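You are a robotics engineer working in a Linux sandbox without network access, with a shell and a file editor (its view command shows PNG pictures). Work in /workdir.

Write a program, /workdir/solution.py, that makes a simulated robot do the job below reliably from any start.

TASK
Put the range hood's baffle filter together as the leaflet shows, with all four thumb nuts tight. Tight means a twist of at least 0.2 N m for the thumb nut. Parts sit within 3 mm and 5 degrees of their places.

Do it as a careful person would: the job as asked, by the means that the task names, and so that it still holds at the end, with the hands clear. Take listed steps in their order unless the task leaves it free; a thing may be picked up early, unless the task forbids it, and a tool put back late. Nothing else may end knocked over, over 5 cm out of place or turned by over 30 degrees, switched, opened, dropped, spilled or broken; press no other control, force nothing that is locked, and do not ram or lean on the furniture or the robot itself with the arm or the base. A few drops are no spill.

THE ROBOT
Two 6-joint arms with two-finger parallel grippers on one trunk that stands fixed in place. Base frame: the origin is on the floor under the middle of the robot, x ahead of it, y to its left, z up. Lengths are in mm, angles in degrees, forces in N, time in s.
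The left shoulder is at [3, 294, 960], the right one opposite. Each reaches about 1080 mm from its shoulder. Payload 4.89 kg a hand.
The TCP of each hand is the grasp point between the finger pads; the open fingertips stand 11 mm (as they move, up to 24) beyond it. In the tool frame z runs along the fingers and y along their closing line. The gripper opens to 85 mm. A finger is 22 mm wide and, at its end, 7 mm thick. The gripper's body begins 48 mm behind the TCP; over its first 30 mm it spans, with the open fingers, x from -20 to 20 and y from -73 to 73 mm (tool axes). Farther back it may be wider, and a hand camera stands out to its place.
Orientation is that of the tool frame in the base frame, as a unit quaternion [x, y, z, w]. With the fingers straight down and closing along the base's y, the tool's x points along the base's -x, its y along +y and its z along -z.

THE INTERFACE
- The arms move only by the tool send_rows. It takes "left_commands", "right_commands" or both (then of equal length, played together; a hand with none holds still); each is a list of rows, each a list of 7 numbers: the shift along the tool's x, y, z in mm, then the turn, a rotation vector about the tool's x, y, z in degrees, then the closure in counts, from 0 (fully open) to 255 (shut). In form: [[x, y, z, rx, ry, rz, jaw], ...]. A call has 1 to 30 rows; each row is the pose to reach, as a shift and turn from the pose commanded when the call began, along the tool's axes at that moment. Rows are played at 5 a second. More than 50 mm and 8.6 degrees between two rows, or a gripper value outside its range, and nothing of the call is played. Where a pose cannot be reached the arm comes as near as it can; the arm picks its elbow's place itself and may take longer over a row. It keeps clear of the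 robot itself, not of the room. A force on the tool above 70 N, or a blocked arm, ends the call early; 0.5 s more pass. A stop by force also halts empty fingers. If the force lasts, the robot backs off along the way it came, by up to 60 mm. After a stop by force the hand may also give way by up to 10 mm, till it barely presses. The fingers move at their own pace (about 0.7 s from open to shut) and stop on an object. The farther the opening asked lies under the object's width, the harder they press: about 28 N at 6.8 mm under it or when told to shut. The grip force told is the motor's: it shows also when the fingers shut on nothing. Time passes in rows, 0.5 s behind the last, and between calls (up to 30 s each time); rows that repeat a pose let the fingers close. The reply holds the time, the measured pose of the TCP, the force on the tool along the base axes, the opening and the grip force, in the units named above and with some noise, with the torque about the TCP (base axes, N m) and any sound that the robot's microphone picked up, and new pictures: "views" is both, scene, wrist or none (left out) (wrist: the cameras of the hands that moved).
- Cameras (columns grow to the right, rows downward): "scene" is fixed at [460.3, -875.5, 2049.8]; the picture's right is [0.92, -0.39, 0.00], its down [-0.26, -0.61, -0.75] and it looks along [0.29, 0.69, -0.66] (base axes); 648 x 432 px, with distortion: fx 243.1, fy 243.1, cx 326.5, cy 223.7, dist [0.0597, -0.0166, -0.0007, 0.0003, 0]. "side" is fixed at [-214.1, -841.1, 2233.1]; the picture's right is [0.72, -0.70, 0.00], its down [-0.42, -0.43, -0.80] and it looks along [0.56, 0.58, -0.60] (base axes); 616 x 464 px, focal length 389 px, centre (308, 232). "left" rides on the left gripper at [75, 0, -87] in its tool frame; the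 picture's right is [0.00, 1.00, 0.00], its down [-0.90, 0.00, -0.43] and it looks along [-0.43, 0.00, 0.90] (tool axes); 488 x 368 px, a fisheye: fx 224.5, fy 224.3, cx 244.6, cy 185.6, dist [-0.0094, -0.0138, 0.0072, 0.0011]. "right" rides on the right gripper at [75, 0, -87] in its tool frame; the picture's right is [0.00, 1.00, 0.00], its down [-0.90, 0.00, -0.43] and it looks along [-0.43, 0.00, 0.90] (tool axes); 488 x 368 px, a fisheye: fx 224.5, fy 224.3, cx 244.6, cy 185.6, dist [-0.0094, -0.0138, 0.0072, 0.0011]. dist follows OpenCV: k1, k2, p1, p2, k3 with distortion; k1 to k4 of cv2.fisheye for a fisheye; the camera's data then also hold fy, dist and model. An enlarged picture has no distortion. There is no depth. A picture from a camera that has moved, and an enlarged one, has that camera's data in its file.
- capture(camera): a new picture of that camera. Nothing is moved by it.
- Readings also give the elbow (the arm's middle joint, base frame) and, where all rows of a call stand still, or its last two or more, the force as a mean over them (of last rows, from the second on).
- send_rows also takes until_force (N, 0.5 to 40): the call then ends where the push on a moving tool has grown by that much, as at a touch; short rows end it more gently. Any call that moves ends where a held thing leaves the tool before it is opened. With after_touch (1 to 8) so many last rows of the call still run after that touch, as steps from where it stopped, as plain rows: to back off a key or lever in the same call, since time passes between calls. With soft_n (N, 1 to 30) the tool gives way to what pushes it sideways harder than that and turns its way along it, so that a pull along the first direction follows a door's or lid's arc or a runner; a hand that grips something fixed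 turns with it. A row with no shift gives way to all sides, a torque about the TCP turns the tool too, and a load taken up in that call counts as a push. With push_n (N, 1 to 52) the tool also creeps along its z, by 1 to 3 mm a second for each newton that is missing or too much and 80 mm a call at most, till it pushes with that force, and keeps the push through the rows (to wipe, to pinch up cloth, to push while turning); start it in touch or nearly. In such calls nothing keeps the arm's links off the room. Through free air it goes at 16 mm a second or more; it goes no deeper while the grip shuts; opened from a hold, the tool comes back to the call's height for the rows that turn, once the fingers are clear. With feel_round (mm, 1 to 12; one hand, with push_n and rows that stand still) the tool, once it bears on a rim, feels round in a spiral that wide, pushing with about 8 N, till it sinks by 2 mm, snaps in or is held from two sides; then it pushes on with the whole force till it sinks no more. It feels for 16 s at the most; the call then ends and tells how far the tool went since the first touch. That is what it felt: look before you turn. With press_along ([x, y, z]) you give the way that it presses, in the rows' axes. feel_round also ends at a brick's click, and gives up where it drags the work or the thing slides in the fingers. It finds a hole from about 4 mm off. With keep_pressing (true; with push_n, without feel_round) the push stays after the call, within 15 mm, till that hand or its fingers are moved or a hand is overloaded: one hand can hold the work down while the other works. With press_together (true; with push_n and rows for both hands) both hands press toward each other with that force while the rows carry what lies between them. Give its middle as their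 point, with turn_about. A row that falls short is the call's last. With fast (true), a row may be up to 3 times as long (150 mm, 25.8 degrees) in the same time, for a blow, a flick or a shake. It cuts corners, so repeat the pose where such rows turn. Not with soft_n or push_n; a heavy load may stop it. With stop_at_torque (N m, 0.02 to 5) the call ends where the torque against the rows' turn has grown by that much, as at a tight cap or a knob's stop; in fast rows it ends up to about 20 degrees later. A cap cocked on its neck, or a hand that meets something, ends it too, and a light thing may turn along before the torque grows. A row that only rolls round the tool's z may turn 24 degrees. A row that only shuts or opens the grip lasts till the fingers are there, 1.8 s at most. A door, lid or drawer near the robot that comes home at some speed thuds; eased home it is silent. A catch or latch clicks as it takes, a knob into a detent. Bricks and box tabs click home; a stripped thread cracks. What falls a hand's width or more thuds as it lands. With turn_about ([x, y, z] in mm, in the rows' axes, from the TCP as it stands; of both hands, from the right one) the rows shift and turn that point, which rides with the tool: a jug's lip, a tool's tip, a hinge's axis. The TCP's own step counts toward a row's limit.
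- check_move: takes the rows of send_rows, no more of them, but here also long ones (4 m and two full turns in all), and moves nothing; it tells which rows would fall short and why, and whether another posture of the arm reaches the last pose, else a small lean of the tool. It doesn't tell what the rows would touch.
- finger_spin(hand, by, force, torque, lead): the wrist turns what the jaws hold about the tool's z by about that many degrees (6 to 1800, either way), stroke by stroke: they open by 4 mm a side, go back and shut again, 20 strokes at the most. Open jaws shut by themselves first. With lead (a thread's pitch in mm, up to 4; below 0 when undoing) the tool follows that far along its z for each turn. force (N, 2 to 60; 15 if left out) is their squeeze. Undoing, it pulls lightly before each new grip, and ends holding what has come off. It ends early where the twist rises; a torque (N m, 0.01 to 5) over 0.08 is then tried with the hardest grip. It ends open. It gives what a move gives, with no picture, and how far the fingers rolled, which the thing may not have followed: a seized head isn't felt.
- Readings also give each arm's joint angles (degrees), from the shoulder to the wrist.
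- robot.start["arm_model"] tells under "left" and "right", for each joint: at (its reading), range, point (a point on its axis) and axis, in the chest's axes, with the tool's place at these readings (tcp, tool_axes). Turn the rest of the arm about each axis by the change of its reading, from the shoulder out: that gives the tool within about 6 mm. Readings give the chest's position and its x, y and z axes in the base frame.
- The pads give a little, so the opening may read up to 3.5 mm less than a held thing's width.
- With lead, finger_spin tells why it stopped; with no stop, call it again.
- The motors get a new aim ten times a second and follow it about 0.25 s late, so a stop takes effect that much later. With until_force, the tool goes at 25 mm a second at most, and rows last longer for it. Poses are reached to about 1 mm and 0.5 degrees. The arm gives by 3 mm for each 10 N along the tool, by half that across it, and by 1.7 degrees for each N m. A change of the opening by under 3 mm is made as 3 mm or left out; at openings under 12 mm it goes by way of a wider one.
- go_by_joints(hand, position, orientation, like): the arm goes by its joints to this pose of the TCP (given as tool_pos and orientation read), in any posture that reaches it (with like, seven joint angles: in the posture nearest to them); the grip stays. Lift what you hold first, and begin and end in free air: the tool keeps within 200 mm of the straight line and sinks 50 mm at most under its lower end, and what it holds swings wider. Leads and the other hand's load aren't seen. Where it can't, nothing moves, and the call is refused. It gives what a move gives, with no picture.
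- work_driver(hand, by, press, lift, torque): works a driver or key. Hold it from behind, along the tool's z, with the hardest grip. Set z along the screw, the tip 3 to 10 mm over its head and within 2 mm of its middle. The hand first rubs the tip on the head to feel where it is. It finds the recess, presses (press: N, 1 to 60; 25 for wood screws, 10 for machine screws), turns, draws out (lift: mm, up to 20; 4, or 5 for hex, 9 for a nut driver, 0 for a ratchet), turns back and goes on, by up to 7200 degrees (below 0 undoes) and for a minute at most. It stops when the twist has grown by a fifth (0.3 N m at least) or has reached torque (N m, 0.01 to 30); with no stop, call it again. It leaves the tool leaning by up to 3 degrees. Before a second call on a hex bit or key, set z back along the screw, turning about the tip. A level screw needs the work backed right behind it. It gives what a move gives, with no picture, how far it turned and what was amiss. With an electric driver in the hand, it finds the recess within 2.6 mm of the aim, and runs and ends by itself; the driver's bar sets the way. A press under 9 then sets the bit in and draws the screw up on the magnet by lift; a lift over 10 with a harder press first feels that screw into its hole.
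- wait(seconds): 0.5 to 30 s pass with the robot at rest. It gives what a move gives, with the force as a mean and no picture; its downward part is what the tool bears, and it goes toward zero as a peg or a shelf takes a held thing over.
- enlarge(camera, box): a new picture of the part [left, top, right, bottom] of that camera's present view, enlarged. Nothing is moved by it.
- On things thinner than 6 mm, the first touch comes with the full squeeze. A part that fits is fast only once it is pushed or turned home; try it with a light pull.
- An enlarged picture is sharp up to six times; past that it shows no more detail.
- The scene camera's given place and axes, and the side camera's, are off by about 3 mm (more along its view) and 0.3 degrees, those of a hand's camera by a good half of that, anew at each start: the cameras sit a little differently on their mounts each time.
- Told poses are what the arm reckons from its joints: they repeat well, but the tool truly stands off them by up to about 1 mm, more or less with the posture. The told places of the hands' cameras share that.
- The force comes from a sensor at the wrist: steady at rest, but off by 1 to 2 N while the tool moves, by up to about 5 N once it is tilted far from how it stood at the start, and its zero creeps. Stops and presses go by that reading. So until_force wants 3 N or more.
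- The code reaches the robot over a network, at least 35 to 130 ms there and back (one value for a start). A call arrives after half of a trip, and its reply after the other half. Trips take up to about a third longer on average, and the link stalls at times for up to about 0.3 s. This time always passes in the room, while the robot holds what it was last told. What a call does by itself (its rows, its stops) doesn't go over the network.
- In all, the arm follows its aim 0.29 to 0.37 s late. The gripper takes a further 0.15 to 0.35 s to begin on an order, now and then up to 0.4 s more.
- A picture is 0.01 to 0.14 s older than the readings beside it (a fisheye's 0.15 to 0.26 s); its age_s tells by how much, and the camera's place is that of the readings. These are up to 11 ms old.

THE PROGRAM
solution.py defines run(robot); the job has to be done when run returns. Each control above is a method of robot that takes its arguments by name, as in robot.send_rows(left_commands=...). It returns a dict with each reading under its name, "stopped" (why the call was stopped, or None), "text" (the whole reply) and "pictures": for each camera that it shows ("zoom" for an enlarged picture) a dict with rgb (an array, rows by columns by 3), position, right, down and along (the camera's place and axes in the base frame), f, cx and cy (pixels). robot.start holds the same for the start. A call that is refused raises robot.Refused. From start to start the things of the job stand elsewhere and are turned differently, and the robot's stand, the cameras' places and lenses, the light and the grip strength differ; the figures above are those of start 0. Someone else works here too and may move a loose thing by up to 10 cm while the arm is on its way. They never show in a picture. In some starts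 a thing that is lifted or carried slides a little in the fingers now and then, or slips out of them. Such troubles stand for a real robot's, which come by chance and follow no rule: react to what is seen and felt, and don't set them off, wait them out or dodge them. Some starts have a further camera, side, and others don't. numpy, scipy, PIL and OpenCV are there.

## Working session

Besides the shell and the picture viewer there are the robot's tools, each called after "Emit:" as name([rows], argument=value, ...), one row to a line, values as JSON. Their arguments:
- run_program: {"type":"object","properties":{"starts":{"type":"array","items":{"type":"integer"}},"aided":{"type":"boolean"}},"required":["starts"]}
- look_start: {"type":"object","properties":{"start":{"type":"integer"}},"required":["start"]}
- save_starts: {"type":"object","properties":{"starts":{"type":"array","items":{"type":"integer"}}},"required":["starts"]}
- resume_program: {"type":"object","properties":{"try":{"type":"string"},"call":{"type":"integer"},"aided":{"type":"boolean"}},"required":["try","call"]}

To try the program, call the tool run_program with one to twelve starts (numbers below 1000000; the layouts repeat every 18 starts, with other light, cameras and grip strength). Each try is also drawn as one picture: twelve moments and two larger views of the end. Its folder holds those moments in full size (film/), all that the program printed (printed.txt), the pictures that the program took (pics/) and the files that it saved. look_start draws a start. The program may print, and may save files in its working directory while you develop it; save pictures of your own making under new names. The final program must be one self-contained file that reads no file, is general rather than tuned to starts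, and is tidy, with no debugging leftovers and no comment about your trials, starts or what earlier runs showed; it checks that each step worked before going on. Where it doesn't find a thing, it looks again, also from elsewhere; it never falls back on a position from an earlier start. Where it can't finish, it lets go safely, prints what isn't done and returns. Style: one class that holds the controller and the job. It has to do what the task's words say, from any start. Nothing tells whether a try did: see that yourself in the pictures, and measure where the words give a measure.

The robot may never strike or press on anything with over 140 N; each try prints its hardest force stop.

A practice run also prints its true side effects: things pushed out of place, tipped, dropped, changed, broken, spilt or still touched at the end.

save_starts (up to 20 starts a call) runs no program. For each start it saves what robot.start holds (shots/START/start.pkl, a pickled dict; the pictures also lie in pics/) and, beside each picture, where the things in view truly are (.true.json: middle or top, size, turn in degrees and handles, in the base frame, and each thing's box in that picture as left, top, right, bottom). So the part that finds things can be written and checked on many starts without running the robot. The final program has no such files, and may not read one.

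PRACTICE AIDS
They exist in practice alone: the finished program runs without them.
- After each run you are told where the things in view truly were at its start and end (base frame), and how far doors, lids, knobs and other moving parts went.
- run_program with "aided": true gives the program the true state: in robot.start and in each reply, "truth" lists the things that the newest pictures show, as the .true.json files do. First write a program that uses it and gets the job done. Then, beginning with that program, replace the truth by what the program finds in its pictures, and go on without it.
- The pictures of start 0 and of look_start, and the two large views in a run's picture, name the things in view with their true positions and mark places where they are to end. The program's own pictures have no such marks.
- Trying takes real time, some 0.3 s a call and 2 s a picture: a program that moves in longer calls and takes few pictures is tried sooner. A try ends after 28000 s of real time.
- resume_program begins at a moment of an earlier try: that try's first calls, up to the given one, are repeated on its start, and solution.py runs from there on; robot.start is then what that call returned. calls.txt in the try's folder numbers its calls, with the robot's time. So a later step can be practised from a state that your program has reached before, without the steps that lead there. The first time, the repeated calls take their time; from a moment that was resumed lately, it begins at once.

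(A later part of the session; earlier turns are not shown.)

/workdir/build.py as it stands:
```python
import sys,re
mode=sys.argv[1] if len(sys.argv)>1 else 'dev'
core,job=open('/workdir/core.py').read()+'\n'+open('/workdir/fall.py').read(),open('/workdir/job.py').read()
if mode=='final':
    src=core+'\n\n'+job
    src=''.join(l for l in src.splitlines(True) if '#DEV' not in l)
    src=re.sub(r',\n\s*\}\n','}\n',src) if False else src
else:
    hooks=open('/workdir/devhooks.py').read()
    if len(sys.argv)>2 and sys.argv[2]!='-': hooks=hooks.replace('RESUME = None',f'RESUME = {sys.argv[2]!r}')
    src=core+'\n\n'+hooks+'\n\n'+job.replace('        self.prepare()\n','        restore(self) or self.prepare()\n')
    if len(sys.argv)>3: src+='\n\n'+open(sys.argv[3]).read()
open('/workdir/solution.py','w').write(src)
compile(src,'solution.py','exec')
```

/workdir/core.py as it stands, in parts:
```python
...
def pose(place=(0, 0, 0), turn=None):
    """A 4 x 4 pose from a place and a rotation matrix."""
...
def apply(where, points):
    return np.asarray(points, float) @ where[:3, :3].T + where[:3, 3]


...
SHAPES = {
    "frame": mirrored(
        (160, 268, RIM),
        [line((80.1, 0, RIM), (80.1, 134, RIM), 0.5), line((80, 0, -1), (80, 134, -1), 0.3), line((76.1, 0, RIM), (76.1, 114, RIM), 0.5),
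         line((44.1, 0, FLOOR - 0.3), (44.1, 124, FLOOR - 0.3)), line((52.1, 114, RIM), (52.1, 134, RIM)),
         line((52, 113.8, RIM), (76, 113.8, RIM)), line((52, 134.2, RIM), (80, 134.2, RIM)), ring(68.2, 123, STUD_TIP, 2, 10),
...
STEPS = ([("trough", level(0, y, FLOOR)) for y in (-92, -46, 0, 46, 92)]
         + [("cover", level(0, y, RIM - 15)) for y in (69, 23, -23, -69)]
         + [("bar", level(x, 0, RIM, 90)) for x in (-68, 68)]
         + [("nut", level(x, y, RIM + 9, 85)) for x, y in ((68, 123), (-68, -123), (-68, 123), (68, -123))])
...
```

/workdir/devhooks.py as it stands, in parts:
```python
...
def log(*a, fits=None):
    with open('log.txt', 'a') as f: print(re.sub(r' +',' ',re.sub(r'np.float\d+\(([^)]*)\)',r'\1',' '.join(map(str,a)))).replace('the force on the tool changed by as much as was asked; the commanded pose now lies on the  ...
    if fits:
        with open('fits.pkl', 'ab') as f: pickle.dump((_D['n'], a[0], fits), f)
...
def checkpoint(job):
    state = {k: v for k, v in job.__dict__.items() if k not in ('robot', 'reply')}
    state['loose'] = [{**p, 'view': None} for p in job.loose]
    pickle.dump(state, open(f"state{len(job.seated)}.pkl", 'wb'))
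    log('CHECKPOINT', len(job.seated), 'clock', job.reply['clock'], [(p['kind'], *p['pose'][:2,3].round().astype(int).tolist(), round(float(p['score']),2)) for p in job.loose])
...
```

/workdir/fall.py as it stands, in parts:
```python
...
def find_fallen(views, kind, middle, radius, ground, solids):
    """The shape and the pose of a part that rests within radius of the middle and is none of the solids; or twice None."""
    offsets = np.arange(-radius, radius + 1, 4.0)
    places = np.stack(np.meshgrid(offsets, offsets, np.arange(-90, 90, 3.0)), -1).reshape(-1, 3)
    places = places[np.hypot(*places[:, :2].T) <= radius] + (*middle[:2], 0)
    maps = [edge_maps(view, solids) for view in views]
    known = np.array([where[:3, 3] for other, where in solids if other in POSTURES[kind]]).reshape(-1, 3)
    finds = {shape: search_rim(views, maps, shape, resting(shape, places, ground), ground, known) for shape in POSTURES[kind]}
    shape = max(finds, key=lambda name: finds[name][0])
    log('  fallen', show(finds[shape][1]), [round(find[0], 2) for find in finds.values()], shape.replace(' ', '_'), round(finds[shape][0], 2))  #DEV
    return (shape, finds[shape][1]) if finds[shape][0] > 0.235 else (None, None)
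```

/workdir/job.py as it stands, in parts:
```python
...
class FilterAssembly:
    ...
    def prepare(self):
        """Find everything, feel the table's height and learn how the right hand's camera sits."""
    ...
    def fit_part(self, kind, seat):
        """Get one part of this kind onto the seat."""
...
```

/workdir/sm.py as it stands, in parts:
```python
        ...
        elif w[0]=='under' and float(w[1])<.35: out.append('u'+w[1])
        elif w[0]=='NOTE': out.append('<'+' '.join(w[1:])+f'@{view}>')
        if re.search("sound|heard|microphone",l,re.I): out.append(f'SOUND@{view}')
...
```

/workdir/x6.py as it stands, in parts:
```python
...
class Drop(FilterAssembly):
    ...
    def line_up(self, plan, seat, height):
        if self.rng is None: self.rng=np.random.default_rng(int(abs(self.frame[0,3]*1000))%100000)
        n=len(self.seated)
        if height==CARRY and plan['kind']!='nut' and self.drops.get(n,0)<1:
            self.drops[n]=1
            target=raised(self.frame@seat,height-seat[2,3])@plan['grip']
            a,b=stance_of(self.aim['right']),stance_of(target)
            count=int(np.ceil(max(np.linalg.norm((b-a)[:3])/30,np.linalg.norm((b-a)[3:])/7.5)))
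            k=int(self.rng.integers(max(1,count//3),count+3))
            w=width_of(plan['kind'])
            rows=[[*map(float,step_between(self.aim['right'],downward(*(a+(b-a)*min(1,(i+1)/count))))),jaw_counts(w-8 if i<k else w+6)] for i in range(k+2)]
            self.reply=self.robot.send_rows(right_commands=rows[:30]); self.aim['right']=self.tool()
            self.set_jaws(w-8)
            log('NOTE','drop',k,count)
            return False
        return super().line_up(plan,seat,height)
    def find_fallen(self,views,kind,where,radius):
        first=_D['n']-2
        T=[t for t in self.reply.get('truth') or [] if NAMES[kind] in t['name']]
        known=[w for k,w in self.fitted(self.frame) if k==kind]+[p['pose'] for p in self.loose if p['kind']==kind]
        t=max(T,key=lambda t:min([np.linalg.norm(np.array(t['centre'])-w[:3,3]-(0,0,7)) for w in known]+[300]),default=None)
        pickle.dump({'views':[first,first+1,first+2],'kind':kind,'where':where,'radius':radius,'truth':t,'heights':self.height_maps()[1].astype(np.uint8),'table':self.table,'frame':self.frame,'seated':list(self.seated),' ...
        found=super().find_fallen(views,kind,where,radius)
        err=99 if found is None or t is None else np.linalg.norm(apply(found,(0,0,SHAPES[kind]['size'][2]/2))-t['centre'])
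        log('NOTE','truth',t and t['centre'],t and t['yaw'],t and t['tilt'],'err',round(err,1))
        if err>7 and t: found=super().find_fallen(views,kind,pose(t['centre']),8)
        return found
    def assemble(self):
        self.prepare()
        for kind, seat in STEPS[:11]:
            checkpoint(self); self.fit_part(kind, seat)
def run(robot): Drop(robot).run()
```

```bash
cd /workdir && sed -i 's/> 0.235 else/> 0.22 else/' fall.py && python3 - <<'E'
s=open('x6.py').read()
s=s.replace("/7.5)","/6)")
s=s.replace("""        found=super().find_fallen(views,kind,where,radius)
        err=99 if found is None or t is None else np.linalg.norm(apply(found,(0,0,SHAPES[kind]['size'][2]/2))-t['centre'])
        log('NOTE','truth',t and t['centre'],t and t['yaw'],t and t['tilt'],'err',round(err,1))
        if err>7 and t: found=super().find_fallen(views,kind,pose(t['centre']),8)
        return found
""","""        shape,found=super().find_fallen(views,kind,where,radius)
        err=99 if found is None or t is None else np.linalg.norm(apply(found,(0,0,SHAPES[shape]['size'][2]/2))-t['centre'])
        log('TRUTH',t and t['centre'],t and t['yaw'],t and t['tilt'],'err',round(err,1))
        log('NOTE','t%s'%(t and t['tilt']),'e%d'%err,shape and shape[0]+shape[-1])
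        return shape,found
""")
s=s.replace("""    def assemble(self):
        self.prepare()
        for kind, seat in STEPS[:11]:
            checkpoint(self); self.fit_part(kind, seat)
""","").replace("log('NOTE','drop',k,count)","log('NOTE','DROP')").replace("rows[:30]","rows[:30]")
s=s.replace("def run(robot)","del STEPS[11:]\ndef run(robot)")
open('x6.py','w').write(s)
s=open('sm.py').read()
s=s.replace("elif w[0]=='NOTE': out.append('<'+' '.join(w[1:])+f'@{view}>')","elif w[0]=='NOTE' and w[1]!='recover': out.append('<'+' '.join(w[1:])+(f'@{view}>' if w[1]!='DROP' else '>'))")
open('sm.py','w').write(s)
E
python3 build.py dev - x6.py
```

```text
(no output)
```

Emit:
run_program(starts=[36,37,39,40,43,44,46,47,48,50,51,52], aided=true)

```text
start 36: the program ran to its end; ended at 1269 s after 363 calls; force stops 0; side effects: none; picture: runs/028_start36/film.png
truly, at the start (base frame, mm): filter frame middle [856.0, -181.0, 763.0], turned 95.0 degrees; grease trough middle [698.0, -3.0, 747.0], turned -93.0 degrees; grease trough middle [710.0, 62.0, 747.0], turned -92.0 degrees; grease trough middle [720.0, 152.0, 747.0], turned -116.0 degrees; grease trough middle [883.0, 4.0, 747.0], turned -82.0 degrees; grease trough middle [858.0, 134.0, 747.0], turned 165.0 degrees; baffle cover middle [738.0, -364.0, 747.0], turned -91.0 degrees; baffle cover middle [695.0, -428.0, 747.0], turned -85.0 degrees; baffle cover middle [785.0, -562.0, 747.0], turned -81.0 degrees; baffle cover middle [888.0, -428.0, 747.0], turned -95.0 degrees; clamp bar middle [622.0, -185.0, 744.0], turned -89.0 degrees; clamp bar middle [701.0, -177.0, 744.0], turned -83.0 degrees; thumb nut middle [710.0, -486.0, 748.0], turned 149.0 degrees; thumb nut middle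 [645.0, -546.0, 748.0], turned -91.0 degrees; thumb nut middle [956.0, -596.0, 748.0], turned 23.0 degrees; thumb nut middle [949.0, -513.0, 748.0], turned -76.0 degrees
truly, at the end (base frame, mm): filter frame middle [854.0, -182.0, 763.0], turned 95.0 degrees; grease trough middle [862.0, -273.0, 752.0], turned -85.0 degrees; grease trough middle [859.0, -227.0, 752.0], turned -86.0 degrees; grease trough middle [850.0, -136.0, 752.0], turned -86.0 degrees; grease trough middle [853.0, -182.0, 752.0], turned -85.0 degrees; grease trough middle [847.0, -90.0, 752.0], turned 94.0 degrees; baffle cover middle [852.0, -158.0, 759.0], turned -85.0 degrees; baffle cover middle [856.0, -204.0, 759.0], turned -85.0 degrees; baffle cover middle [859.0, -250.0, 759.0], turned -85.0 degrees; baffle cover middle [849.0, -113.0, 759.0], turned -86.0 degrees; clamp bar middle [922.0, -176.0, 771.0], turned -86.0 degrees; clamp bar middle [786.0, -187.0, 771.0], turned -85.0 degrees; thumb nut middle [710.0, -486.0, 748.0], turned 149.0 degrees; thumb nut middle [645.0, -546.0, 748.0], turned -91.0 degrees; thumb nut middle [956.0, -596.0, 748.0], turned 23.0 degrees; thumb nut middle [949.0, -513.0, 748.0], turned -76.0 degrees
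The filter is put together, and all four nuts are tight.

start 37: the program ran to its end; ended at 2061 s after 476 calls; force stops 0; side effects: none; picture: runs/028_start37/film.png
truly, at the start (base frame, mm): filter frame middle [812.0, -198.0, 763.0], turned -91.0 degrees; grease trough middle [735.0, 6.0, 747.0], turned -91.0 degrees; grease trough middle [714.0, 101.0, 747.0], turned -101.0 degrees; grease trough middle [677.0, 180.0, 747.0], turned -84.0 degrees; grease trough middle [906.0, 176.0, 747.0], turned -75.0 degrees; grease trough middle [905.0, 82.0, 747.0], turned -95.0 degrees; baffle cover middle [694.0, -386.0, 747.0], turned -88.0 degrees; baffle cover middle [753.0, -477.0, 747.0], turned -115.0 degrees; baffle cover middle [908.0, -382.0, 747.0], turned -82.0 degrees; baffle cover middle [920.0, -593.0, 747.0], turned 91.0 degrees; clamp bar middle [606.0, -98.0, 744.0], turned 88.0 degrees; clamp bar middle [693.0, -183.0, 744.0], turned -90.0 degrees; thumb nut middle [713.0, -560.0, 748.0], turned -18.0 degrees; thumb nut middle [649.0, -296.0, 748.0], turned -14.0 degrees; thumb nut middle [1047.0, -470.0, 748.0], turned 70.0 degrees; thumb nut middle [641.0, -575.0, 748.0], turned -21.0 degrees
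truly, at the end (base frame, mm): filter frame middle [811.0, -198.0, 763.0], turned -91.0 degrees; grease trough middle [809.0, -291.0, 752.0], turned -91.0 degrees; grease trough middle [810.0, -244.0, 752.0], turned -91.0 degrees; grease trough middle [810.0, -199.0, 752.0], turned -91.0 degrees; grease trough middle [812.0, -106.0, 752.0], turned -91.0 degrees; grease trough middle [811.0, -153.0, 752.0], turned -91.0 degrees; baffle cover middle [811.0, -176.0, 759.0], turned -91.0 degrees; baffle cover middle [810.0, -221.0, 759.0], turned -91.0 degrees; baffle cover middle [812.0, -129.0, 759.0], turned -91.0 degrees; baffle cover middle [809.0, -267.0, 759.0], turned 89.0 degrees; clamp bar middle [743.0, -197.0, 771.0], turned 89.0 degrees; clamp bar middle [869.0, -199.0, 775.0], turned -91.0 degrees; thumb nut middle [713.0, -560.0, 748.0], turned -18.0 degrees; thumb nut middle [649.0, -296.0, 748.0], turned -14.0 degrees; thumb nut middle [1047.0, -470.0, 748.0], turned 70.0 degrees; thumb nut middle [641.0, -575.0, 748.0], turned -21.0 degrees
Stopped: a bar that slipped from the fingers was not got back
Not done: 1 x bar still to be fitted.

start 39: the program ran to its end; ended at 1812 s after 482 calls; force stops 0; side effects: none; picture: runs/028_start39/film.png
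truly, at the start (base frame, mm): filter frame middle [822.0, -151.0, 763.0], turned -89.0 degrees; grease trough middle [716.0, 29.0, 747.0], turned -83.0 degrees; grease trough middle [716.0, 99.0, 747.0], turned -86.0 degrees; grease trough middle [695.0, 192.0, 747.0], turned -63.0 degrees; grease trough middle [889.0, 44.0, 747.0], turned -96.0 degrees; grease trough middle [924.0, 143.0, 747.0], turned -71.0 degrees; baffle cover middle [690.0, -334.0, 747.0], turned -86.0 degrees; baffle cover middle [700.0, -428.0, 747.0], turned -88.0 degrees; baffle cover middle [875.0, -325.0, 747.0], turned -88.0 degrees; baffle cover middle [896.0, -413.0, 747.0], turned -85.0 degrees; clamp bar middle [633.0, -152.0, 744.0], turned -100.0 degrees; clamp bar middle [708.0, -148.0, 744.0], turned -91.0 degrees; thumb nut middle [639.0, -545.0, 748.0], turned 107.0 degrees; thumb nut middle [929.0, -515.0, 748.0], turned -147.0 degrees; thumb nut middle [822.0, -511.0, 748.0], turned -131.0 degrees; thumb nut middle [717.0, -507.0, 748.0], turned 8.0 degrees
truly, at the end (base frame, mm): filter frame middle [820.0, -152.0, 763.0], turned -89.0 degrees; grease trough middle [821.0, -244.0, 752.0], turned -89.0 degrees; grease trough middle [820.0, -197.0, 752.0], turned -89.0 degrees; grease trough middle [820.0, -152.0, 752.0], turned -89.0 degrees; grease trough middle [818.0, -106.0, 752.0], turned -90.0 degrees; grease trough middle [819.0, -60.0, 752.0], turned -90.0 degrees; baffle cover middle [819.0, -83.0, 759.0], turned -89.0 degrees; baffle cover middle [820.0, -175.0, 760.0], turned -89.0 degrees; baffle cover middle [820.0, -220.0, 760.0], turned -90.0 degrees; baffle cover middle [819.0, -129.0, 759.0], turned -89.0 degrees; clamp bar middle [888.0, -150.0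, 771.0], turned 91.0 degrees; clamp bar middle [752.0, -153.0, 771.0], turned -89.0 degrees; thumb nut middle [639.0, -545.0, 748.0], turned 107.0 degrees; thumb nut middle [929.0, -515.0, 748.0], turned -147.0 degrees; thumb nut middle [822.0, -511.0, 748.0], turned -131.0 degrees; thumb nut middle [717.0, -507.0, 748.0], turned 8.0 degrees
The filter is put together, and all four nuts are tight.

start 40: the program ran to its end; ended at 1999 s after 501 calls; force stops 0; side effects: none; picture: runs/028_start40/film.png
truly, at the start (base frame, mm): filter frame middle [863.0, -177.0, 763.0], turned -90.0 degrees; grease trough middle [905.0, 155.0, 747.0], turned 117.0 degrees; grease trough middle [695.0, 59.0, 747.0], turned -87.0 degrees; grease trough middle [691.0, 137.0, 747.0], turned -80.0 degrees; grease trough middle [890.0, -5.0, 747.0], turned -88.0 degrees; grease trough middle [970.0, 69.0, 747.0], turned -91.0 degrees; baffle cover middle [716.0, -374.0, 747.0], turned -95.0 degrees; baffle cover middle [708.0, -456.0, 747.0], turned -84.0 degrees; baffle cover middle [886.0, -381.0, 747.0], turned -88.0 degrees; baffle cover middle [909.0, -459.0, 747.0], turned -84.0 degrees; clamp bar middle [748.0, -129.0, 744.0], turned -91.0 degrees; clamp bar middle [666.0, -176.0, 744.0], turned 92.0 degrees; thumb nut middle [1050.0, -478.0, 748.0], turned 41.0 degrees; thumb nut middle [933.0, -586.0, 748.0], turned 132.0 degrees; thumb nut middle [802.0, -577.0, 748.0], turned 117.0 degrees; thumb nut middle [634.0, -518.0, 748.0], turned -150.0 degrees
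truly, at the end (base frame, mm): filter frame middle [860.0, -176.0, 763.0], turned -90.0 degrees; grease trough middle [860.0, -83.0, 752.0], turned 90.0 degrees; grease trough middle [860.0, -268.0, 752.0], turned -90.0 degrees; grease trough middle [860.0, -222.0, 752.0], turned -90.0 degrees; grease trough middle [860.0, -130.0, 752.0], turned 90.0 degrees; grease trough middle [860.0, -176.0, 752.0], turned -90.0 degrees; baffle cover middle [861.0, -198.0, 760.0], turned -90.0 degrees; baffle cover middle [860.0, -244.0, 760.0], turned -90.0 degrees; baffle cover middle [860.0, -107.0, 759.0], turned -90.0 degrees; baffle cover middle [861.0, -153.0, 759.0], turned -90.0 degrees; clamp bar middle [793.0, -175.0, 771.0], turned -90.0 degrees; clamp bar middle [928.0, -176.0, 771.0], turned 90.0 degrees; thumb nut middle [1050.0, -478.0, 748.0], turned 41.0 degrees; thumb nut middle [933.0, -586.0, 748.0], turned 132.0 degrees; thumb nut middle [802.0, -577.0, 748.0], turned 117.0 degrees; thumb nut middle [634.0, -518.0, 748.0], turned -150.0 degrees
The filter is put together, and all four nuts are tight.

start 43: the program ran to its end; ended at 1956 s after 510 calls; force stops 0; side effects: none; picture: runs/028_start43/film.png
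truly, at the start (base frame, mm): filter frame middle [849.0, -189.0, 763.0], turned -85.0 degrees; grease trough middle [719.0, -6.0, 747.0], turned -90.0 degrees; grease trough middle [747.0, 75.0, 747.0], turned -93.0 degrees; grease trough middle [698.0, 175.0, 747.0], turned -87.0 degrees; grease trough middle [915.0, 20.0, 747.0], turned -85.0 degrees; grease trough middle [928.0, 139.0, 747.0], turned 155.0 degrees; baffle cover middle [700.0, -379.0, 747.0], turned -93.0 degrees; baffle cover middle [646.0, -519.0, 747.0], turned 174.0 degrees; baffle cover middle [875.0, -376.0, 747.0], turned -84.0 degrees; baffle cover middle [876.0, -440.0, 747.0], turned -88.0 degrees; clamp bar middle [629.0, -193.0, 744.0], turned -93.0 degrees; clamp bar middle [707.0, -194.0, 744.0], turned -80.0 degrees; thumb nut middle [954.0, -567.0, 748.0], turned 80.0 degrees; thumb nut middle [844.0, -523.0, 748.0], turned 21.0 degrees; thumb nut middle [923.0, -494.0, 748.0], turned 129.0 degrees; thumb nut middle [723.0, -478.0, 748.0], turned -101.0 degrees
truly, at the end (base frame, mm): filter frame middle [848.0, -192.0, 763.0], turned -85.0 degrees; grease trough middle [856.0, -283.0, 752.0], turned -85.0 degrees; grease trough middle [853.0, -237.0, 752.0], turned -85.0 degrees; grease trough middle [848.0, -192.0, 752.0], turned -85.0 degrees; grease trough middle [844.0, -146.0, 752.0], turned -85.0 degrees; grease trough middle [839.0, -100.0, 752.0], turned 95.0 degrees; baffle cover middle [846.0, -168.0, 760.0], turned -85.0 degrees; baffle cover middle [854.0, -261.0, 760.0], turned 96.0 degrees; baffle cover middle [842.0, -122.0, 759.0], turned -85.0 degrees; baffle cover middle [849.0, -214.0, 759.0], turned 95.0 degrees; clamp bar middle [779.0, -197.0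, 771.0], turned -85.0 degrees; clamp bar middle [916.0, -185.0, 771.0], turned -85.0 degrees; thumb nut middle [954.0, -567.0, 748.0], turned 80.0 degrees; thumb nut middle [844.0, -523.0, 748.0], turned 21.0 degrees; thumb nut middle [923.0, -494.0, 748.0], turned 129.0 degrees; thumb nut middle [723.0, -478.0, 748.0], turned -101.0 degrees
The filter is put together, and all four nuts are tight.

start 44: the program ran to its end; ended at 2703 s after 674 calls; force stops 0; side effects: none; picture: runs/028_start44/film.png
truly, at the start (base frame, mm): filter frame middle [817.0, -149.0, 763.0], turned -91.0 degrees; grease trough middle [683.0, 47.0, 747.0], turned -98.0 degrees; grease trough middle [710.0, 112.0, 747.0], turned -92.0 degrees; grease trough middle [889.0, 178.0, 747.0], turned 78.0 degrees; grease trough middle [861.0, 36.0, 747.0], turned -84.0 degrees; grease trough middle [890.0, 105.0, 747.0], turned -93.0 degrees; baffle cover middle [719.0, -322.0, 747.0], turned -89.0 degrees; baffle cover middle [748.0, -426.0, 747.0], turned -100.0 degrees; baffle cover middle [914.0, -333.0, 747.0], turned -94.0 degrees; baffle cover middle [974.0, -418.0, 747.0], turned -103.0 degrees; clamp bar middle [638.0, -133.0, 744.0], turned -87.0 degrees; clamp bar middle [701.0, -143.0, 744.0], turned -88.0 degrees; thumb nut middle [636.0, -397.0, 748.0], turned 88.0 degrees; thumb nut middle [735.0, -506.0, 748.0], turned 124.0 degrees; thumb nut middle [792.0, -536.0, 748.0], turned -55.0 degrees; thumb nut middle [861.0, -497.0, 748.0], turned -96.0 degrees
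truly, at the end (base frame, mm): filter frame middle [816.0, -149.0, 763.0], turned -91.0 degrees; grease trough middle [815.0, -240.0, 752.0], turned -91.0 degrees; grease trough middle [815.0, -195.0, 752.0], turned -91.0 degrees; grease trough middle [819.0, -57.0, 752.0], turned 88.0 degrees; grease trough middle [816.0, -149.0, 752.0], turned 89.0 degrees; grease trough middle [818.0, -103.0, 752.0], turned 89.0 degrees; baffle cover middle [816.0, -126.0, 759.0], turned -91.0 degrees; baffle cover middle [815.0, -218.0, 759.0], turned -91.0 degrees; baffle cover middle [818.0, -79.0, 759.0], turned -91.0 degrees; baffle cover middle [815.0, -172.0, 759.0], turned -91.0 degrees; clamp bar middle [749.0, -148.0, 771.0], turned -91.0 degrees; clamp bar middle [883.0, -150.0, 771.0], turned -91.0 degrees; thumb nut middle [636.0, -397.0, 748.0], turned 88.0 degrees; thumb nut middle [735.0, -506.0, 748.0], turned 124.0 degrees; thumb nut middle [792.0, -536.0, 748.0], turned -55.0 degrees; thumb nut middle [861.0, -497.0, 748.0], turned -96.0 degrees
The filter is put together, and all four nuts are tight.

start 46: the program ran to its end; ended at 2135 s after 530 calls; force stops 0; side effects: none; picture: runs/028_start46/film.png
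truly, at the start (base frame, mm): filter frame middle [817.0, -190.0, 763.0], turned -89.0 degrees; grease trough middle [716.0, 0.0, 747.0], turned -96.0 degrees; grease trough middle [712.0, 74.0, 747.0], turned -88.0 degrees; grease trough middle [660.0, 180.0, 747.0], turned -42.0 degrees; grease trough middle [890.0, -5.0, 747.0], turned -88.0 degrees; grease trough middle [894.0, 96.0, 747.0], turned 66.0 degrees; baffle cover middle [720.0, -387.0, 747.0], turned -79.0 degrees; baffle cover middle [687.0, -516.0, 747.0], turned -154.0 degrees; baffle cover middle [890.0, -375.0, 747.0], turned -88.0 degrees; baffle cover middle [907.0, -525.0, 747.0], turned -11.0 degrees; clamp bar middle [619.0, -200.0, 744.0], turned -86.0 degrees; clamp bar middle [696.0, -196.0, 744.0], turned -92.0 degrees; thumb nut middle [831.0, -547.0, 748.0], turned -171.0 degrees; thumb nut middle [839.0, -604.0, 748.0], turned -162.0 degrees; thumb nut middle [992.0, -501.0, 748.0], turned -36.0 degrees; thumb nut middle [1064.0, -413.0, 748.0], turned 127.0 degrees
truly, at the end (base frame, mm): filter frame middle [814.0, -191.0, 763.0], turned -89.0 degrees; grease trough middle [815.0, -283.0, 752.0], turned -89.0 degrees; grease trough middle [815.0, -237.0, 752.0], turned -89.0 degrees; grease trough middle [813.0, -145.0, 752.0], turned -89.0 degrees; grease trough middle [814.0, -190.0, 752.0], turned 91.0 degrees; grease trough middle [813.0, -99.0, 752.0], turned 91.0 degrees; baffle cover middle [813.0, -121.0, 759.0], turned -89.0 degrees; baffle cover middle [814.0, -214.0, 759.0], turned -89.0 degrees; baffle cover middle [814.0, -167.0, 760.0], turned 91.0 degrees; baffle cover middle [815.0, -259.0, 759.0], turned -89.0 degrees; clamp bar middle [882.0, -189.0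, 771.0], turned -89.0 degrees; clamp bar middle [746.0, -191.0, 771.0], turned -89.0 degrees; thumb nut middle [831.0, -547.0, 748.0], turned -171.0 degrees; thumb nut middle [839.0, -604.0, 748.0], turned -162.0 degrees; thumb nut middle [992.0, -501.0, 748.0], turned -36.0 degrees; thumb nut middle [1064.0, -413.0, 748.0], turned 127.0 degrees
The filter is put together, and all four nuts are tight.

start 47: the program did not end by itself; ended at 290 s after 77 calls; force stops 0; side effects: none; picture: runs/028_start47/film.png
truly, at the start (base frame, mm): filter frame middle [804.0, -193.0, 763.0], turned -85.0 degrees; grease trough middle [696.0, -4.0, 747.0], turned -88.0 degrees; grease trough middle [740.0, 89.0, 747.0], turned -96.0 degrees; grease trough middle [742.0, 182.0, 747.0], turned -104.0 degrees; grease trough middle [893.0, -7.0, 747.0], turned -93.0 degrees; grease trough middle [979.0, 127.0, 747.0], turned 106.0 degrees; baffle cover middle [710.0, -375.0, 747.0], turned -91.0 degrees; baffle cover middle [759.0, -486.0, 747.0], turned -84.0 degrees; baffle cover middle [898.0, -382.0, 747.0], turned -97.0 degrees; baffle cover middle [950.0, -507.0, 747.0], turned 85.0 degrees; clamp bar middle [654.0, -194.0, 744.0], turned -92.0 degrees; clamp bar middle [601.0, -232.0, 744.0], turned -93.0 degrees; thumb nut middle [634.0, -434.0, 748.0], turned -112.0 degrees; thumb nut middle [853.0, -586.0, 748.0], turned -25.0 degrees; thumb nut middle [729.0, -564.0, 748.0], turned 75.0 degrees; thumb nut middle [1069.0, -565.0, 748.0], turned 76.0 degrees
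truly, at the end (base frame, mm): filter frame middle [804.0, -193.0, 763.0], turned -85.0 degrees; grease trough middle [812.0, -285.0, 752.0], turned -85.0 degrees; grease trough middle [809.0, -238.0, 752.0], turned -85.0 degrees; grease trough middle [742.0, 182.0, 747.0], turned -104.0 degrees; grease trough middle [824.0, -6.0, 747.0], turned -90.0 degrees; grease trough middle [979.0, 127.0, 747.0], turned 106.0 degrees; baffle cover middle [710.0, -375.0, 747.0], turned -91.0 degrees; baffle cover middle [759.0, -486.0, 747.0], turned -84.0 degrees; baffle cover middle [898.0, -382.0, 747.0], turned -97.0 degrees; baffle cover middle [950.0, -507.0, 747.0], turned 85.0 degrees; clamp bar middle [654.0, -194.0, 744.0], turned -92.0 degrees; clamp bar middle [601.0, -232.0, 744.0], turned -93.0 degrees; thumb nut middle [634.0, -434.0, 748.0], turned -112.0 degrees; thumb nut middle [853.0, -586.0, 748.0], turned -25.0 degrees; thumb nut middle [729.0, -564.0, 748.0], turned 75.0 degrees; thumb nut middle [1069.0, -565.0, 748.0], turned 76.0 degrees

start 48: the program ran to its end; ended at 1960 s after 501 calls; force stops 0; side effects: none; picture: runs/028_start48/film.png
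truly, at the start (base frame, mm): filter frame middle [823.0, -187.0, 763.0], turned -91.0 degrees; grease trough middle [710.0, -5.0, 747.0], turned -89.0 degrees; grease trough middle [710.0, 62.0, 747.0], turned -92.0 degrees; grease trough middle [700.0, 151.0, 747.0], turned -84.0 degrees; grease trough middle [907.0, -3.0, 747.0], turned -100.0 degrees; grease trough middle [919.0, 106.0, 747.0], turned 96.0 degrees; baffle cover middle [640.0, -309.0, 747.0], turned -180.0 degrees; baffle cover middle [702.0, -432.0, 747.0], turned -94.0 degrees; baffle cover middle [905.0, -385.0, 747.0], turned -88.0 degrees; baffle cover middle [890.0, -469.0, 747.0], turned -85.0 degrees; clamp bar middle [609.0, -60.0, 744.0], turned -92.0 degrees; clamp bar middle [698.0, -187.0, 744.0], turned -88.0 degrees; thumb nut middle [715.0, -492.0, 748.0], turned -134.0 degrees; thumb nut middle [936.0, -532.0, 748.0], turned -85.0 degrees; thumb nut middle [727.0, -359.0, 748.0], turned -5.0 degrees; thumb nut middle [1033.0, -488.0, 748.0], turned -64.0 degrees
truly, at the end (base frame, mm): filter frame middle [821.0, -188.0, 763.0], turned -91.0 degrees; grease trough middle [820.0, -281.0, 752.0], turned -91.0 degrees; grease trough middle [820.0, -234.0, 752.0], turned -91.0 degrees; grease trough middle [821.0, -188.0, 752.0], turned -91.0 degrees; grease trough middle [822.0, -96.0, 752.0], turned -91.0 degrees; grease trough middle [821.0, -143.0, 752.0], turned 89.0 degrees; baffle cover middle [820.0, -257.0, 759.0], turned -91.0 degrees; baffle cover middle [821.0, -165.0, 759.0], turned -91.0 degrees; baffle cover middle [822.0, -119.0, 759.0], turned -91.0 degrees; baffle cover middle [821.0, -211.0, 759.0], turned -91.0 degrees; clamp bar middle [888.0, -188.0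, 771.0], turned -91.0 degrees; clamp bar middle [753.0, -188.0, 771.0], turned -91.0 degrees; thumb nut middle [715.0, -492.0, 748.0], turned -134.0 degrees; thumb nut middle [936.0, -532.0, 748.0], turned -85.0 degrees; thumb nut middle [727.0, -359.0, 748.0], turned -5.0 degrees; thumb nut middle [1033.0, -488.0, 748.0], turned -64.0 degrees
The filter is put together, and all four nuts are tight.

start 50: the program did not end by itself; ended at 126 s after 32 calls; force stops 0; side effects: none; picture: runs/028_start50/film.png
truly, at the start (base frame, mm): filter frame middle [840.0, -190.0, 763.0], turned -80.0 degrees; grease trough middle [685.0, -1.0, 747.0], turned -95.0 degrees; grease trough middle [678.0, 66.0, 747.0], turned -92.0 degrees; grease trough middle [685.0, 191.0, 747.0], turned -86.0 degrees; grease trough middle [934.0, 148.0, 747.0], turned -70.0 degrees; grease trough middle [878.0, -1.0, 747.0], turned -93.0 degrees; baffle cover middle [689.0, -379.0, 747.0], turned -92.0 degrees; baffle cover middle [709.0, -486.0, 747.0], turned 137.0 degrees; baffle cover middle [897.0, -376.0, 747.0], turned -91.0 degrees; baffle cover middle [961.0, -456.0, 747.0], turned -67.0 degrees; clamp bar middle [649.0, -187.0, 744.0], turned -95.0 degrees; clamp bar middle [701.0, -176.0, 744.0], turned -88.0 degrees; thumb nut middle [848.0, -580.0, 748.0], turned 87.0 degrees; thumb nut middle [827.0, -497.0, 748.0], turned -53.0 degrees; thumb nut middle [746.0, -591.0, 748.0], turned 10.0 degrees; thumb nut middle [902.0, -564.0, 748.0], turned -143.0 degrees
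truly, at the end (base frame, mm): filter frame middle [840.0, -190.0, 763.0], turned -80.0 degrees; grease trough middle [715.0, -7.0, 747.0], turned -95.0 degrees; grease trough middle [811.0, -196.0, 764.0], turned -84.0 degrees; grease trough middle [685.0, 191.0, 747.0], turned -86.0 degrees; grease trough middle [934.0, 148.0, 747.0], turned -70.0 degrees; grease trough middle [878.0, -1.0, 747.0], turned -93.0 degrees; baffle cover middle [689.0, -379.0, 747.0], turned -92.0 degrees; baffle cover middle [709.0, -486.0, 747.0], turned 137.0 degrees; baffle cover middle [897.0, -376.0, 747.0], turned -91.0 degrees; baffle cover middle [961.0, -456.0, 747.0], turned -67.0 degrees; clamp bar middle [649.0, -187.0, 744.0], turned -95.0 degrees; clamp bar middle [701.0, -176.0, 744.0], turned -88.0 degrees; thumb nut middle [848.0, -580.0, 748.0], turned 87.0 degrees; thumb nut middle [827.0, -497.0, 748.0], turned -53.0 degrees; thumb nut middle [746.0, -591.0, 748.0], turned 10.0 degrees; thumb nut middle [902.0, -564.0, 748.0], turned -143.0 degrees

start 51: the program ran to its end; ended at 1753 s after 449 calls; force stops 0; side effects: none; picture: runs/028_start51/film.png
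truly, at the start (base frame, mm): filter frame middle [820.0, -181.0, 763.0], turned -92.0 degrees; grease trough middle [684.0, -8.0, 747.0], turned -89.0 degrees; grease trough middle [719.0, 150.0, 747.0], turned -162.0 degrees; grease trough middle [935.0, 168.0, 747.0], turned 98.0 degrees; grease trough middle [890.0, -5.0, 747.0], turned -88.0 degrees; grease trough middle [954.0, 62.0, 747.0], turned -100.0 degrees; baffle cover middle [720.0, -385.0, 747.0], turned -92.0 degrees; baffle cover middle [679.0, -446.0, 747.0], turned -94.0 degrees; baffle cover middle [671.0, -521.0, 747.0], turned -76.0 degrees; baffle cover middle [856.0, -485.0, 747.0], turned -85.0 degrees; clamp bar middle [632.0, -198.0, 744.0], turned -86.0 degrees; clamp bar middle [694.0, -203.0, 744.0], turned -90.0 degrees; thumb nut middle [758.0, -594.0, 748.0], turned -135.0 degrees; thumb nut middle [937.0, -543.0, 748.0], turned -178.0 degrees; thumb nut middle [693.0, -593.0, 748.0], turned 83.0 degrees; thumb nut middle [921.0, -403.0, 748.0], turned 122.0 degrees
truly, at the end (base frame, mm): filter frame middle [818.0, -180.0, 763.0], turned -93.0 degrees; grease trough middle [814.0, -273.0, 752.0], turned -93.0 degrees; grease trough middle [819.0, -181.0, 752.0], turned -93.0 degrees; grease trough middle [823.0, -88.0, 752.0], turned 87.0 degrees; grease trough middle [816.0, -226.0, 752.0], turned -92.0 degrees; grease trough middle [820.0, -134.0, 752.0], turned -93.0 degrees; baffle cover middle [821.0, -111.0, 760.0], turned -93.0 degrees; baffle cover middle [818.0, -157.0, 760.0], turned -93.0 degrees; baffle cover middle [815.0, -249.0, 759.0], turned -93.0 degrees; baffle cover middle [816.0, -203.0, 759.0], turned 87.0 degrees; clamp bar middle [885.0, -184.0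, 771.0], turned -93.0 degrees; clamp bar middle [750.0, -178.0, 771.0], turned -92.0 degrees; thumb nut middle [758.0, -594.0, 748.0], turned -135.0 degrees; thumb nut middle [937.0, -543.0, 748.0], turned -178.0 degrees; thumb nut middle [693.0, -593.0, 748.0], turned 83.0 degrees; thumb nut middle [921.0, -403.0, 748.0], turned 122.0 degrees
The filter is put together, and all four nuts are tight.

start 52: the program ran to its end; ended at 1921 s after 507 calls; force stops 0; side effects: none; picture: runs/028_start52/film.png
truly, at the start (base frame, mm): filter frame middle [820.0, -194.0, 763.0], turned -99.0 degrees; grease trough middle [686.0, -7.0, 747.0], turned -93.0 degrees; grease trough middle [719.0, 55.0, 747.0], turned -91.0 degrees; grease trough middle [782.0, 169.0, 747.0], turned 54.0 degrees; grease trough middle [895.0, -5.0, 747.0], turned -88.0 degrees; grease trough middle [901.0, 71.0, 747.0], turned -90.0 degrees; baffle cover middle [700.0, -394.0, 747.0], turned -94.0 degrees; baffle cover middle [762.0, -498.0, 747.0], turned -93.0 degrees; baffle cover middle [962.0, -384.0, 747.0], turned -93.0 degrees; baffle cover middle [682.0, -588.0, 747.0], turned 86.0 degrees; clamp bar middle [628.0, -200.0, 744.0], turned -93.0 degrees; clamp bar middle [685.0, -191.0, 744.0], turned -92.0 degrees; thumb nut middle [946.0, -595.0, 748.0], turned -95.0 degrees; thumb nut middle [996.0, -444.0, 748.0], turned 105.0 degrees; thumb nut middle [895.0, -526.0, 748.0], turned -41.0 degrees; thumb nut middle [655.0, -479.0, 748.0], turned -175.0 degrees
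truly, at the end (base frame, mm): filter frame middle [820.0, -194.0, 763.0], turned -99.0 degrees; grease trough middle [805.0, -285.0, 752.0], turned -99.0 degrees; grease trough middle [813.0, -239.0, 752.0], turned -99.0 degrees; grease trough middle [835.0, -103.0, 752.0], turned 81.0 degrees; grease trough middle [821.0, -194.0, 752.0], turned -99.0 degrees; grease trough middle [827.0, -149.0, 752.0], turned -99.0 degrees; baffle cover middle [831.0, -126.0, 759.0], turned -100.0 degrees; baffle cover middle [817.0, -217.0, 760.0], turned 80.0 degrees; baffle cover middle [824.0, -170.0, 760.0], turned -99.0 degrees; baffle cover middle [808.0, -262.0, 759.0], turned 81.0 degrees; clamp bar middle [887.0, -205.0, 771.0], turned 81.0 degrees; clamp bar middle [753.0, -183.0, 771.0], turned -99.0 degrees; thumb nut middle [946.0, -595.0, 748.0], turned -95.0 degrees; thumb nut middle [996.0, -444.0, 748.0], turned 105.0 degrees; thumb nut middle [895.0, -526.0, 748.0], turned -41.0 degrees; thumb nut middle [655.0, -479.0, 748.0], turned -175.0 degrees
The filter is put together, and all four nuts are tight.
```

```bash
cd /workdir; for s in 47 50; do ls runs/028_start$s | head -20 | tr '\n' ' '; tail -4 runs/028_start$s/log.txt | cut -c1-200; tail -5 runs/028_start$s/printed.txt; tail -2 runs/028_start$s/calls.txt; done; free -m; df -h /workdir /tmp | cat; du -sh runs; cat /sys/fs/cgroup/memory.max /sys/fs/cgroup/memory.events /sys/fs/cgroup/memory.peak 2>/dev/null
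```

```text
calls.txt case025.pkl case028.pkl film film.png fits.pkl log.txt pics printed.txt solution.py state0.pkl state1.pkl state2.pkl views  seen trough 0.99 0.53 0.62 [823.5 -8.01 742.16 0.03 -0.02 -0.07]
 seen trough 0.98 0.49 0.56 [742.81 180.39 741.5 0.03 0.01 -14.02]
 seen cover 0.87 0.62 0.66 [ 895.87 -380.72 742.74 0. -0.01 -7.56]
 seen trough 0.86 0.54 0.61 [975.25 121.31 745.96 0.01 -0.01 15.92]
76 284.8 s send_rows
77 289.5 s send_rows
calls.txt case017.pkl film film.png fits.pkl log.txt pics printed.txt solution.py state0.pkl views  seen trough 0.94 0.48 0.54 [714.63 -7.92 740.08 0.03 0.01 -5.54]
 seen nut 0.86 0.59 0.51 [ 827.68 -498.8 737.76 -0. 0. 0.06]
 seen cover 0.77 0.51 0.74 [ 707.45 -479.1 744.62 -0.08 -0. 47.04]
 seen cover 0.75 0.61 0.65 [ 895.05 -375.52 741.04 -0.02 0.01 -1.35]
31 121.1 s send_rows
32 125.9 s send_rows
               total        used        free      shared  buff/cache   available
Mem:            3984         374        2805          13        1045        3610
Swap:              0           0           0
Filesystem      Size  Used Avail Use% Mounted on
/dev/vda        252G  8.0G   74G  10% /
/dev/vda        252G  8.0G   74G  10% /
6.5G	runs
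```

```bash
cd /workdir && python3 sm.py 028 | sed 's/<DROP>/D/g; s/TROUBLE@[0-9]*//g; s/  */ /g; s/028_start//' | python3 -c "
import sys,re
for l in sys.stdin:
    # shorten plain good rounds
    l=re.sub(r'F0\.\d+ <t(\d+) e([0-5]) (\w+)@\d+>',lambda m:'F'+(m[1] if int(m[1])>30 else ''),l)
    l=re.sub(r' i-?\d','',l)
    print(l,end='')
"
```

```text
36 |0 p D f15.6 f7.1 F R F p |1 p D |2 p D |3 p D |4 Sr p D F90 R F p STOP@58 F p |5 p D |6 p D |7 p D |8 p D F p <nograsp@93> Sr p STOP@97 F p |9 p D |10 p d(0.78 -0.2,-1.3) D F p d(0.76 0.0,-1.5) |11 t 1261.3 views 127
37 |0 p D |1 p D F R F p |2 p D F R F p |3 Sr p D F p |4 Sr p D F p d(0.64 -0.3,-2.5) |5 p D |6 p <nograsp@90> p D F R F p |7 p D |8 p D F p |9 p d(0.76 0.5,-1.7) D f-10.3 f-9.9 F p d(0.75 -0.5,-2.0) |10 p d(0.75 0.1,-1.6) D f-9.2 f-9.0 F0.22 <t90 e99 None@150> F0.2 <t90 e99 None@153> F0.18 <t90 e99 None@156> F0.22 <t90 e99 None@169> F0.19 <t90 e99 None@172> F0.21 <t90 e99 None@185> F0.19 <t90 e99 None@188> F0.17 <t90 e99 None@191> F0.21 <t90 e99 None@204> F0.18 <t90 e99 None@207> t 1417.6 views 217
39 |0 p D F R F p p |1 p D F R F p d(0.62 -1.3,-4.6) |2 p D |3 p D |4 Sr u0.13 p D f21.3 f10.2 F R F p |5 p D F R F p |6 p D F R F p |7 p D f4.9 F R F p |8 p D |9 p D |10 p D f4.1 f16.3 F R F p |11 t 1804.0 views 165
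40 |0 p D F R F F0.18 <t0 e99 None@23> F0.37 <t0 e106 th@26> F0.16 <t0 e99 None@29> F p |1 p u0.08 <nograsp@42> p D f16.1 f7.4 F0.24 <t0 e335 cr@49> R F0.47 <t0 e104 cr@52> R F p |2 Sr p D F45 R F p |3 p D F R F p |4 Sr p D F p <nograsp@111> Sr p |5 p D F R F p |6 p D |7 p D |8 p D F p |9 p d(0.78 -0.3,-1.4) D |10 p D F R F p d(0.74 -0.7,-1.3) |11 t 1992.7 views 185
43 |0 p d(0.53 -0.2,-4.3) D |1 p D |2 p d(0.62 1.4,-0.4) D F R F p d(0.57 1.3,-0.5) |3 p D f16.0 f7.1 F R F p |4 Sr u0.11 Sr p D F p |5 p D F35 R F p STOP@88 F p |6 p D f5.8 f3.0 F R F p |7 p STOP@119 F p D F180 R F p |8 p D |9 p d(0.74 0.1,-3.3) D f-9.5 f-9.7 F p d(0.73 0.1,-2.3) |10 Sr p d(0.71 0.5,-2.1) D f4.2 f16.0 F R F p d(0.72 -0.2,-1.9) |11 t 1949.1 views 179
44 |0 p D F R F p p |1 p STOP@38 F p D F R F p |2 p D f15.9 f7.2 F0.25 <t8 e7 cr@66> R F180 R F p u0.11 <nograsp@75> u0.11 p |3 Sr p D F0.25 <t38 e7 cr@91> R F180 R F u0.32 p |4 Sr p D |5 p D F R F p |6 p D f1.7 f5.1 F R F p STOP@144 F p STOP@150 F p |7 p D F p |8 p <nograsp@177> Sr p D |9 p d(0.7 -0.1,-2.0) D |10 p d(0.71 -0.1,-1.9) D f15.7 f3.9 F R STOP@195 F R F p d(0.72 0.2,-2.1)7 p d(0.75 0.1,-2.5)7 p d(0.75 0.4,-2.3) f4.1 f16.0 F R F p d(0.7 0.0,-2.5) |11 t 2695.7 views 238
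46 |0 p D |1 p D F R F p |2 p D f15.9 f7.3 F0.23 <t8 e10 cr@40> R F0.15 <t173 e99 None@43> F0.17 <t173 e99 None@46> F173 R F p |3 p D F p |4 Sr p D |5 p D F139 R F180 R F p |6 p D f8.2 f11.7 F R F p |7 p D f13.4 f9.8 F R F p |8 p D F R F p |9 p d(0.73 -0.5,-2.3) D |10 p d(0.73 -0.2,-2.1) D F R F p d(0.73 -0.1,-2.0) |11 t 2128.8 views 189
47 |0 p D |1 p D |2 p D F0.42 <t0 e302 th@27> R t 173.9 views 30
48 |0 p D F R <noretrieve@17> F R <noretrieve@20> F R F p |1 p D F R F p |2 p D F p |3 Sr p D F39 R F p |4 p D f10.6 f19.2 F38 R F p |5 p D F R F p |6 p D F0.26 <t49 e6 cr@129> R F p |7 p D f-8.7 f-8.8 F R F p |8 p D |9 p d(0.73 0.2,-2.8) D |10 p d(0.73 0.1,-2.6) D F p d(0.71 -0.1,-3.0) |11 t 1953.8 views 183
50 |0 p <nograsp@12> p D t 73.4 views 19
51 |0 p D f15.8 f7.3 F R F F0.18 <t0 e99 None@23> F p |1 p D f16.0 f7.3 F R F p |2 p D |3 Sr p D F R F p |4 Sr p D |5 p D |6 p D f6.6 f1.7 F R F p |7 p D F180 R F p |8 p D F R F p |9 p d(0.79 0.1,-2.2) D |10 p d(0.77 -0.2,-2.1) D |11 t 1745.2 views 151
52 f1.34 |0 p D |1 p D f-6.7 f-6.0 F90 R F p |2 p D F R F p STOP@48 F R F p |3 p D |4 Sr p D |5 p D f-8.3 f-8.3 F R F p |6 p D F R F p |7 p D F180 R F p |8 p D F p <nograsp@137> p <nograsp@139> p <nograsp@141> F Sr p |9 p D |10 p d(0.76 -0.6,-2.0) D f-8.9 f-8.8 F R F p |11 t 1914.9 views 175
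```

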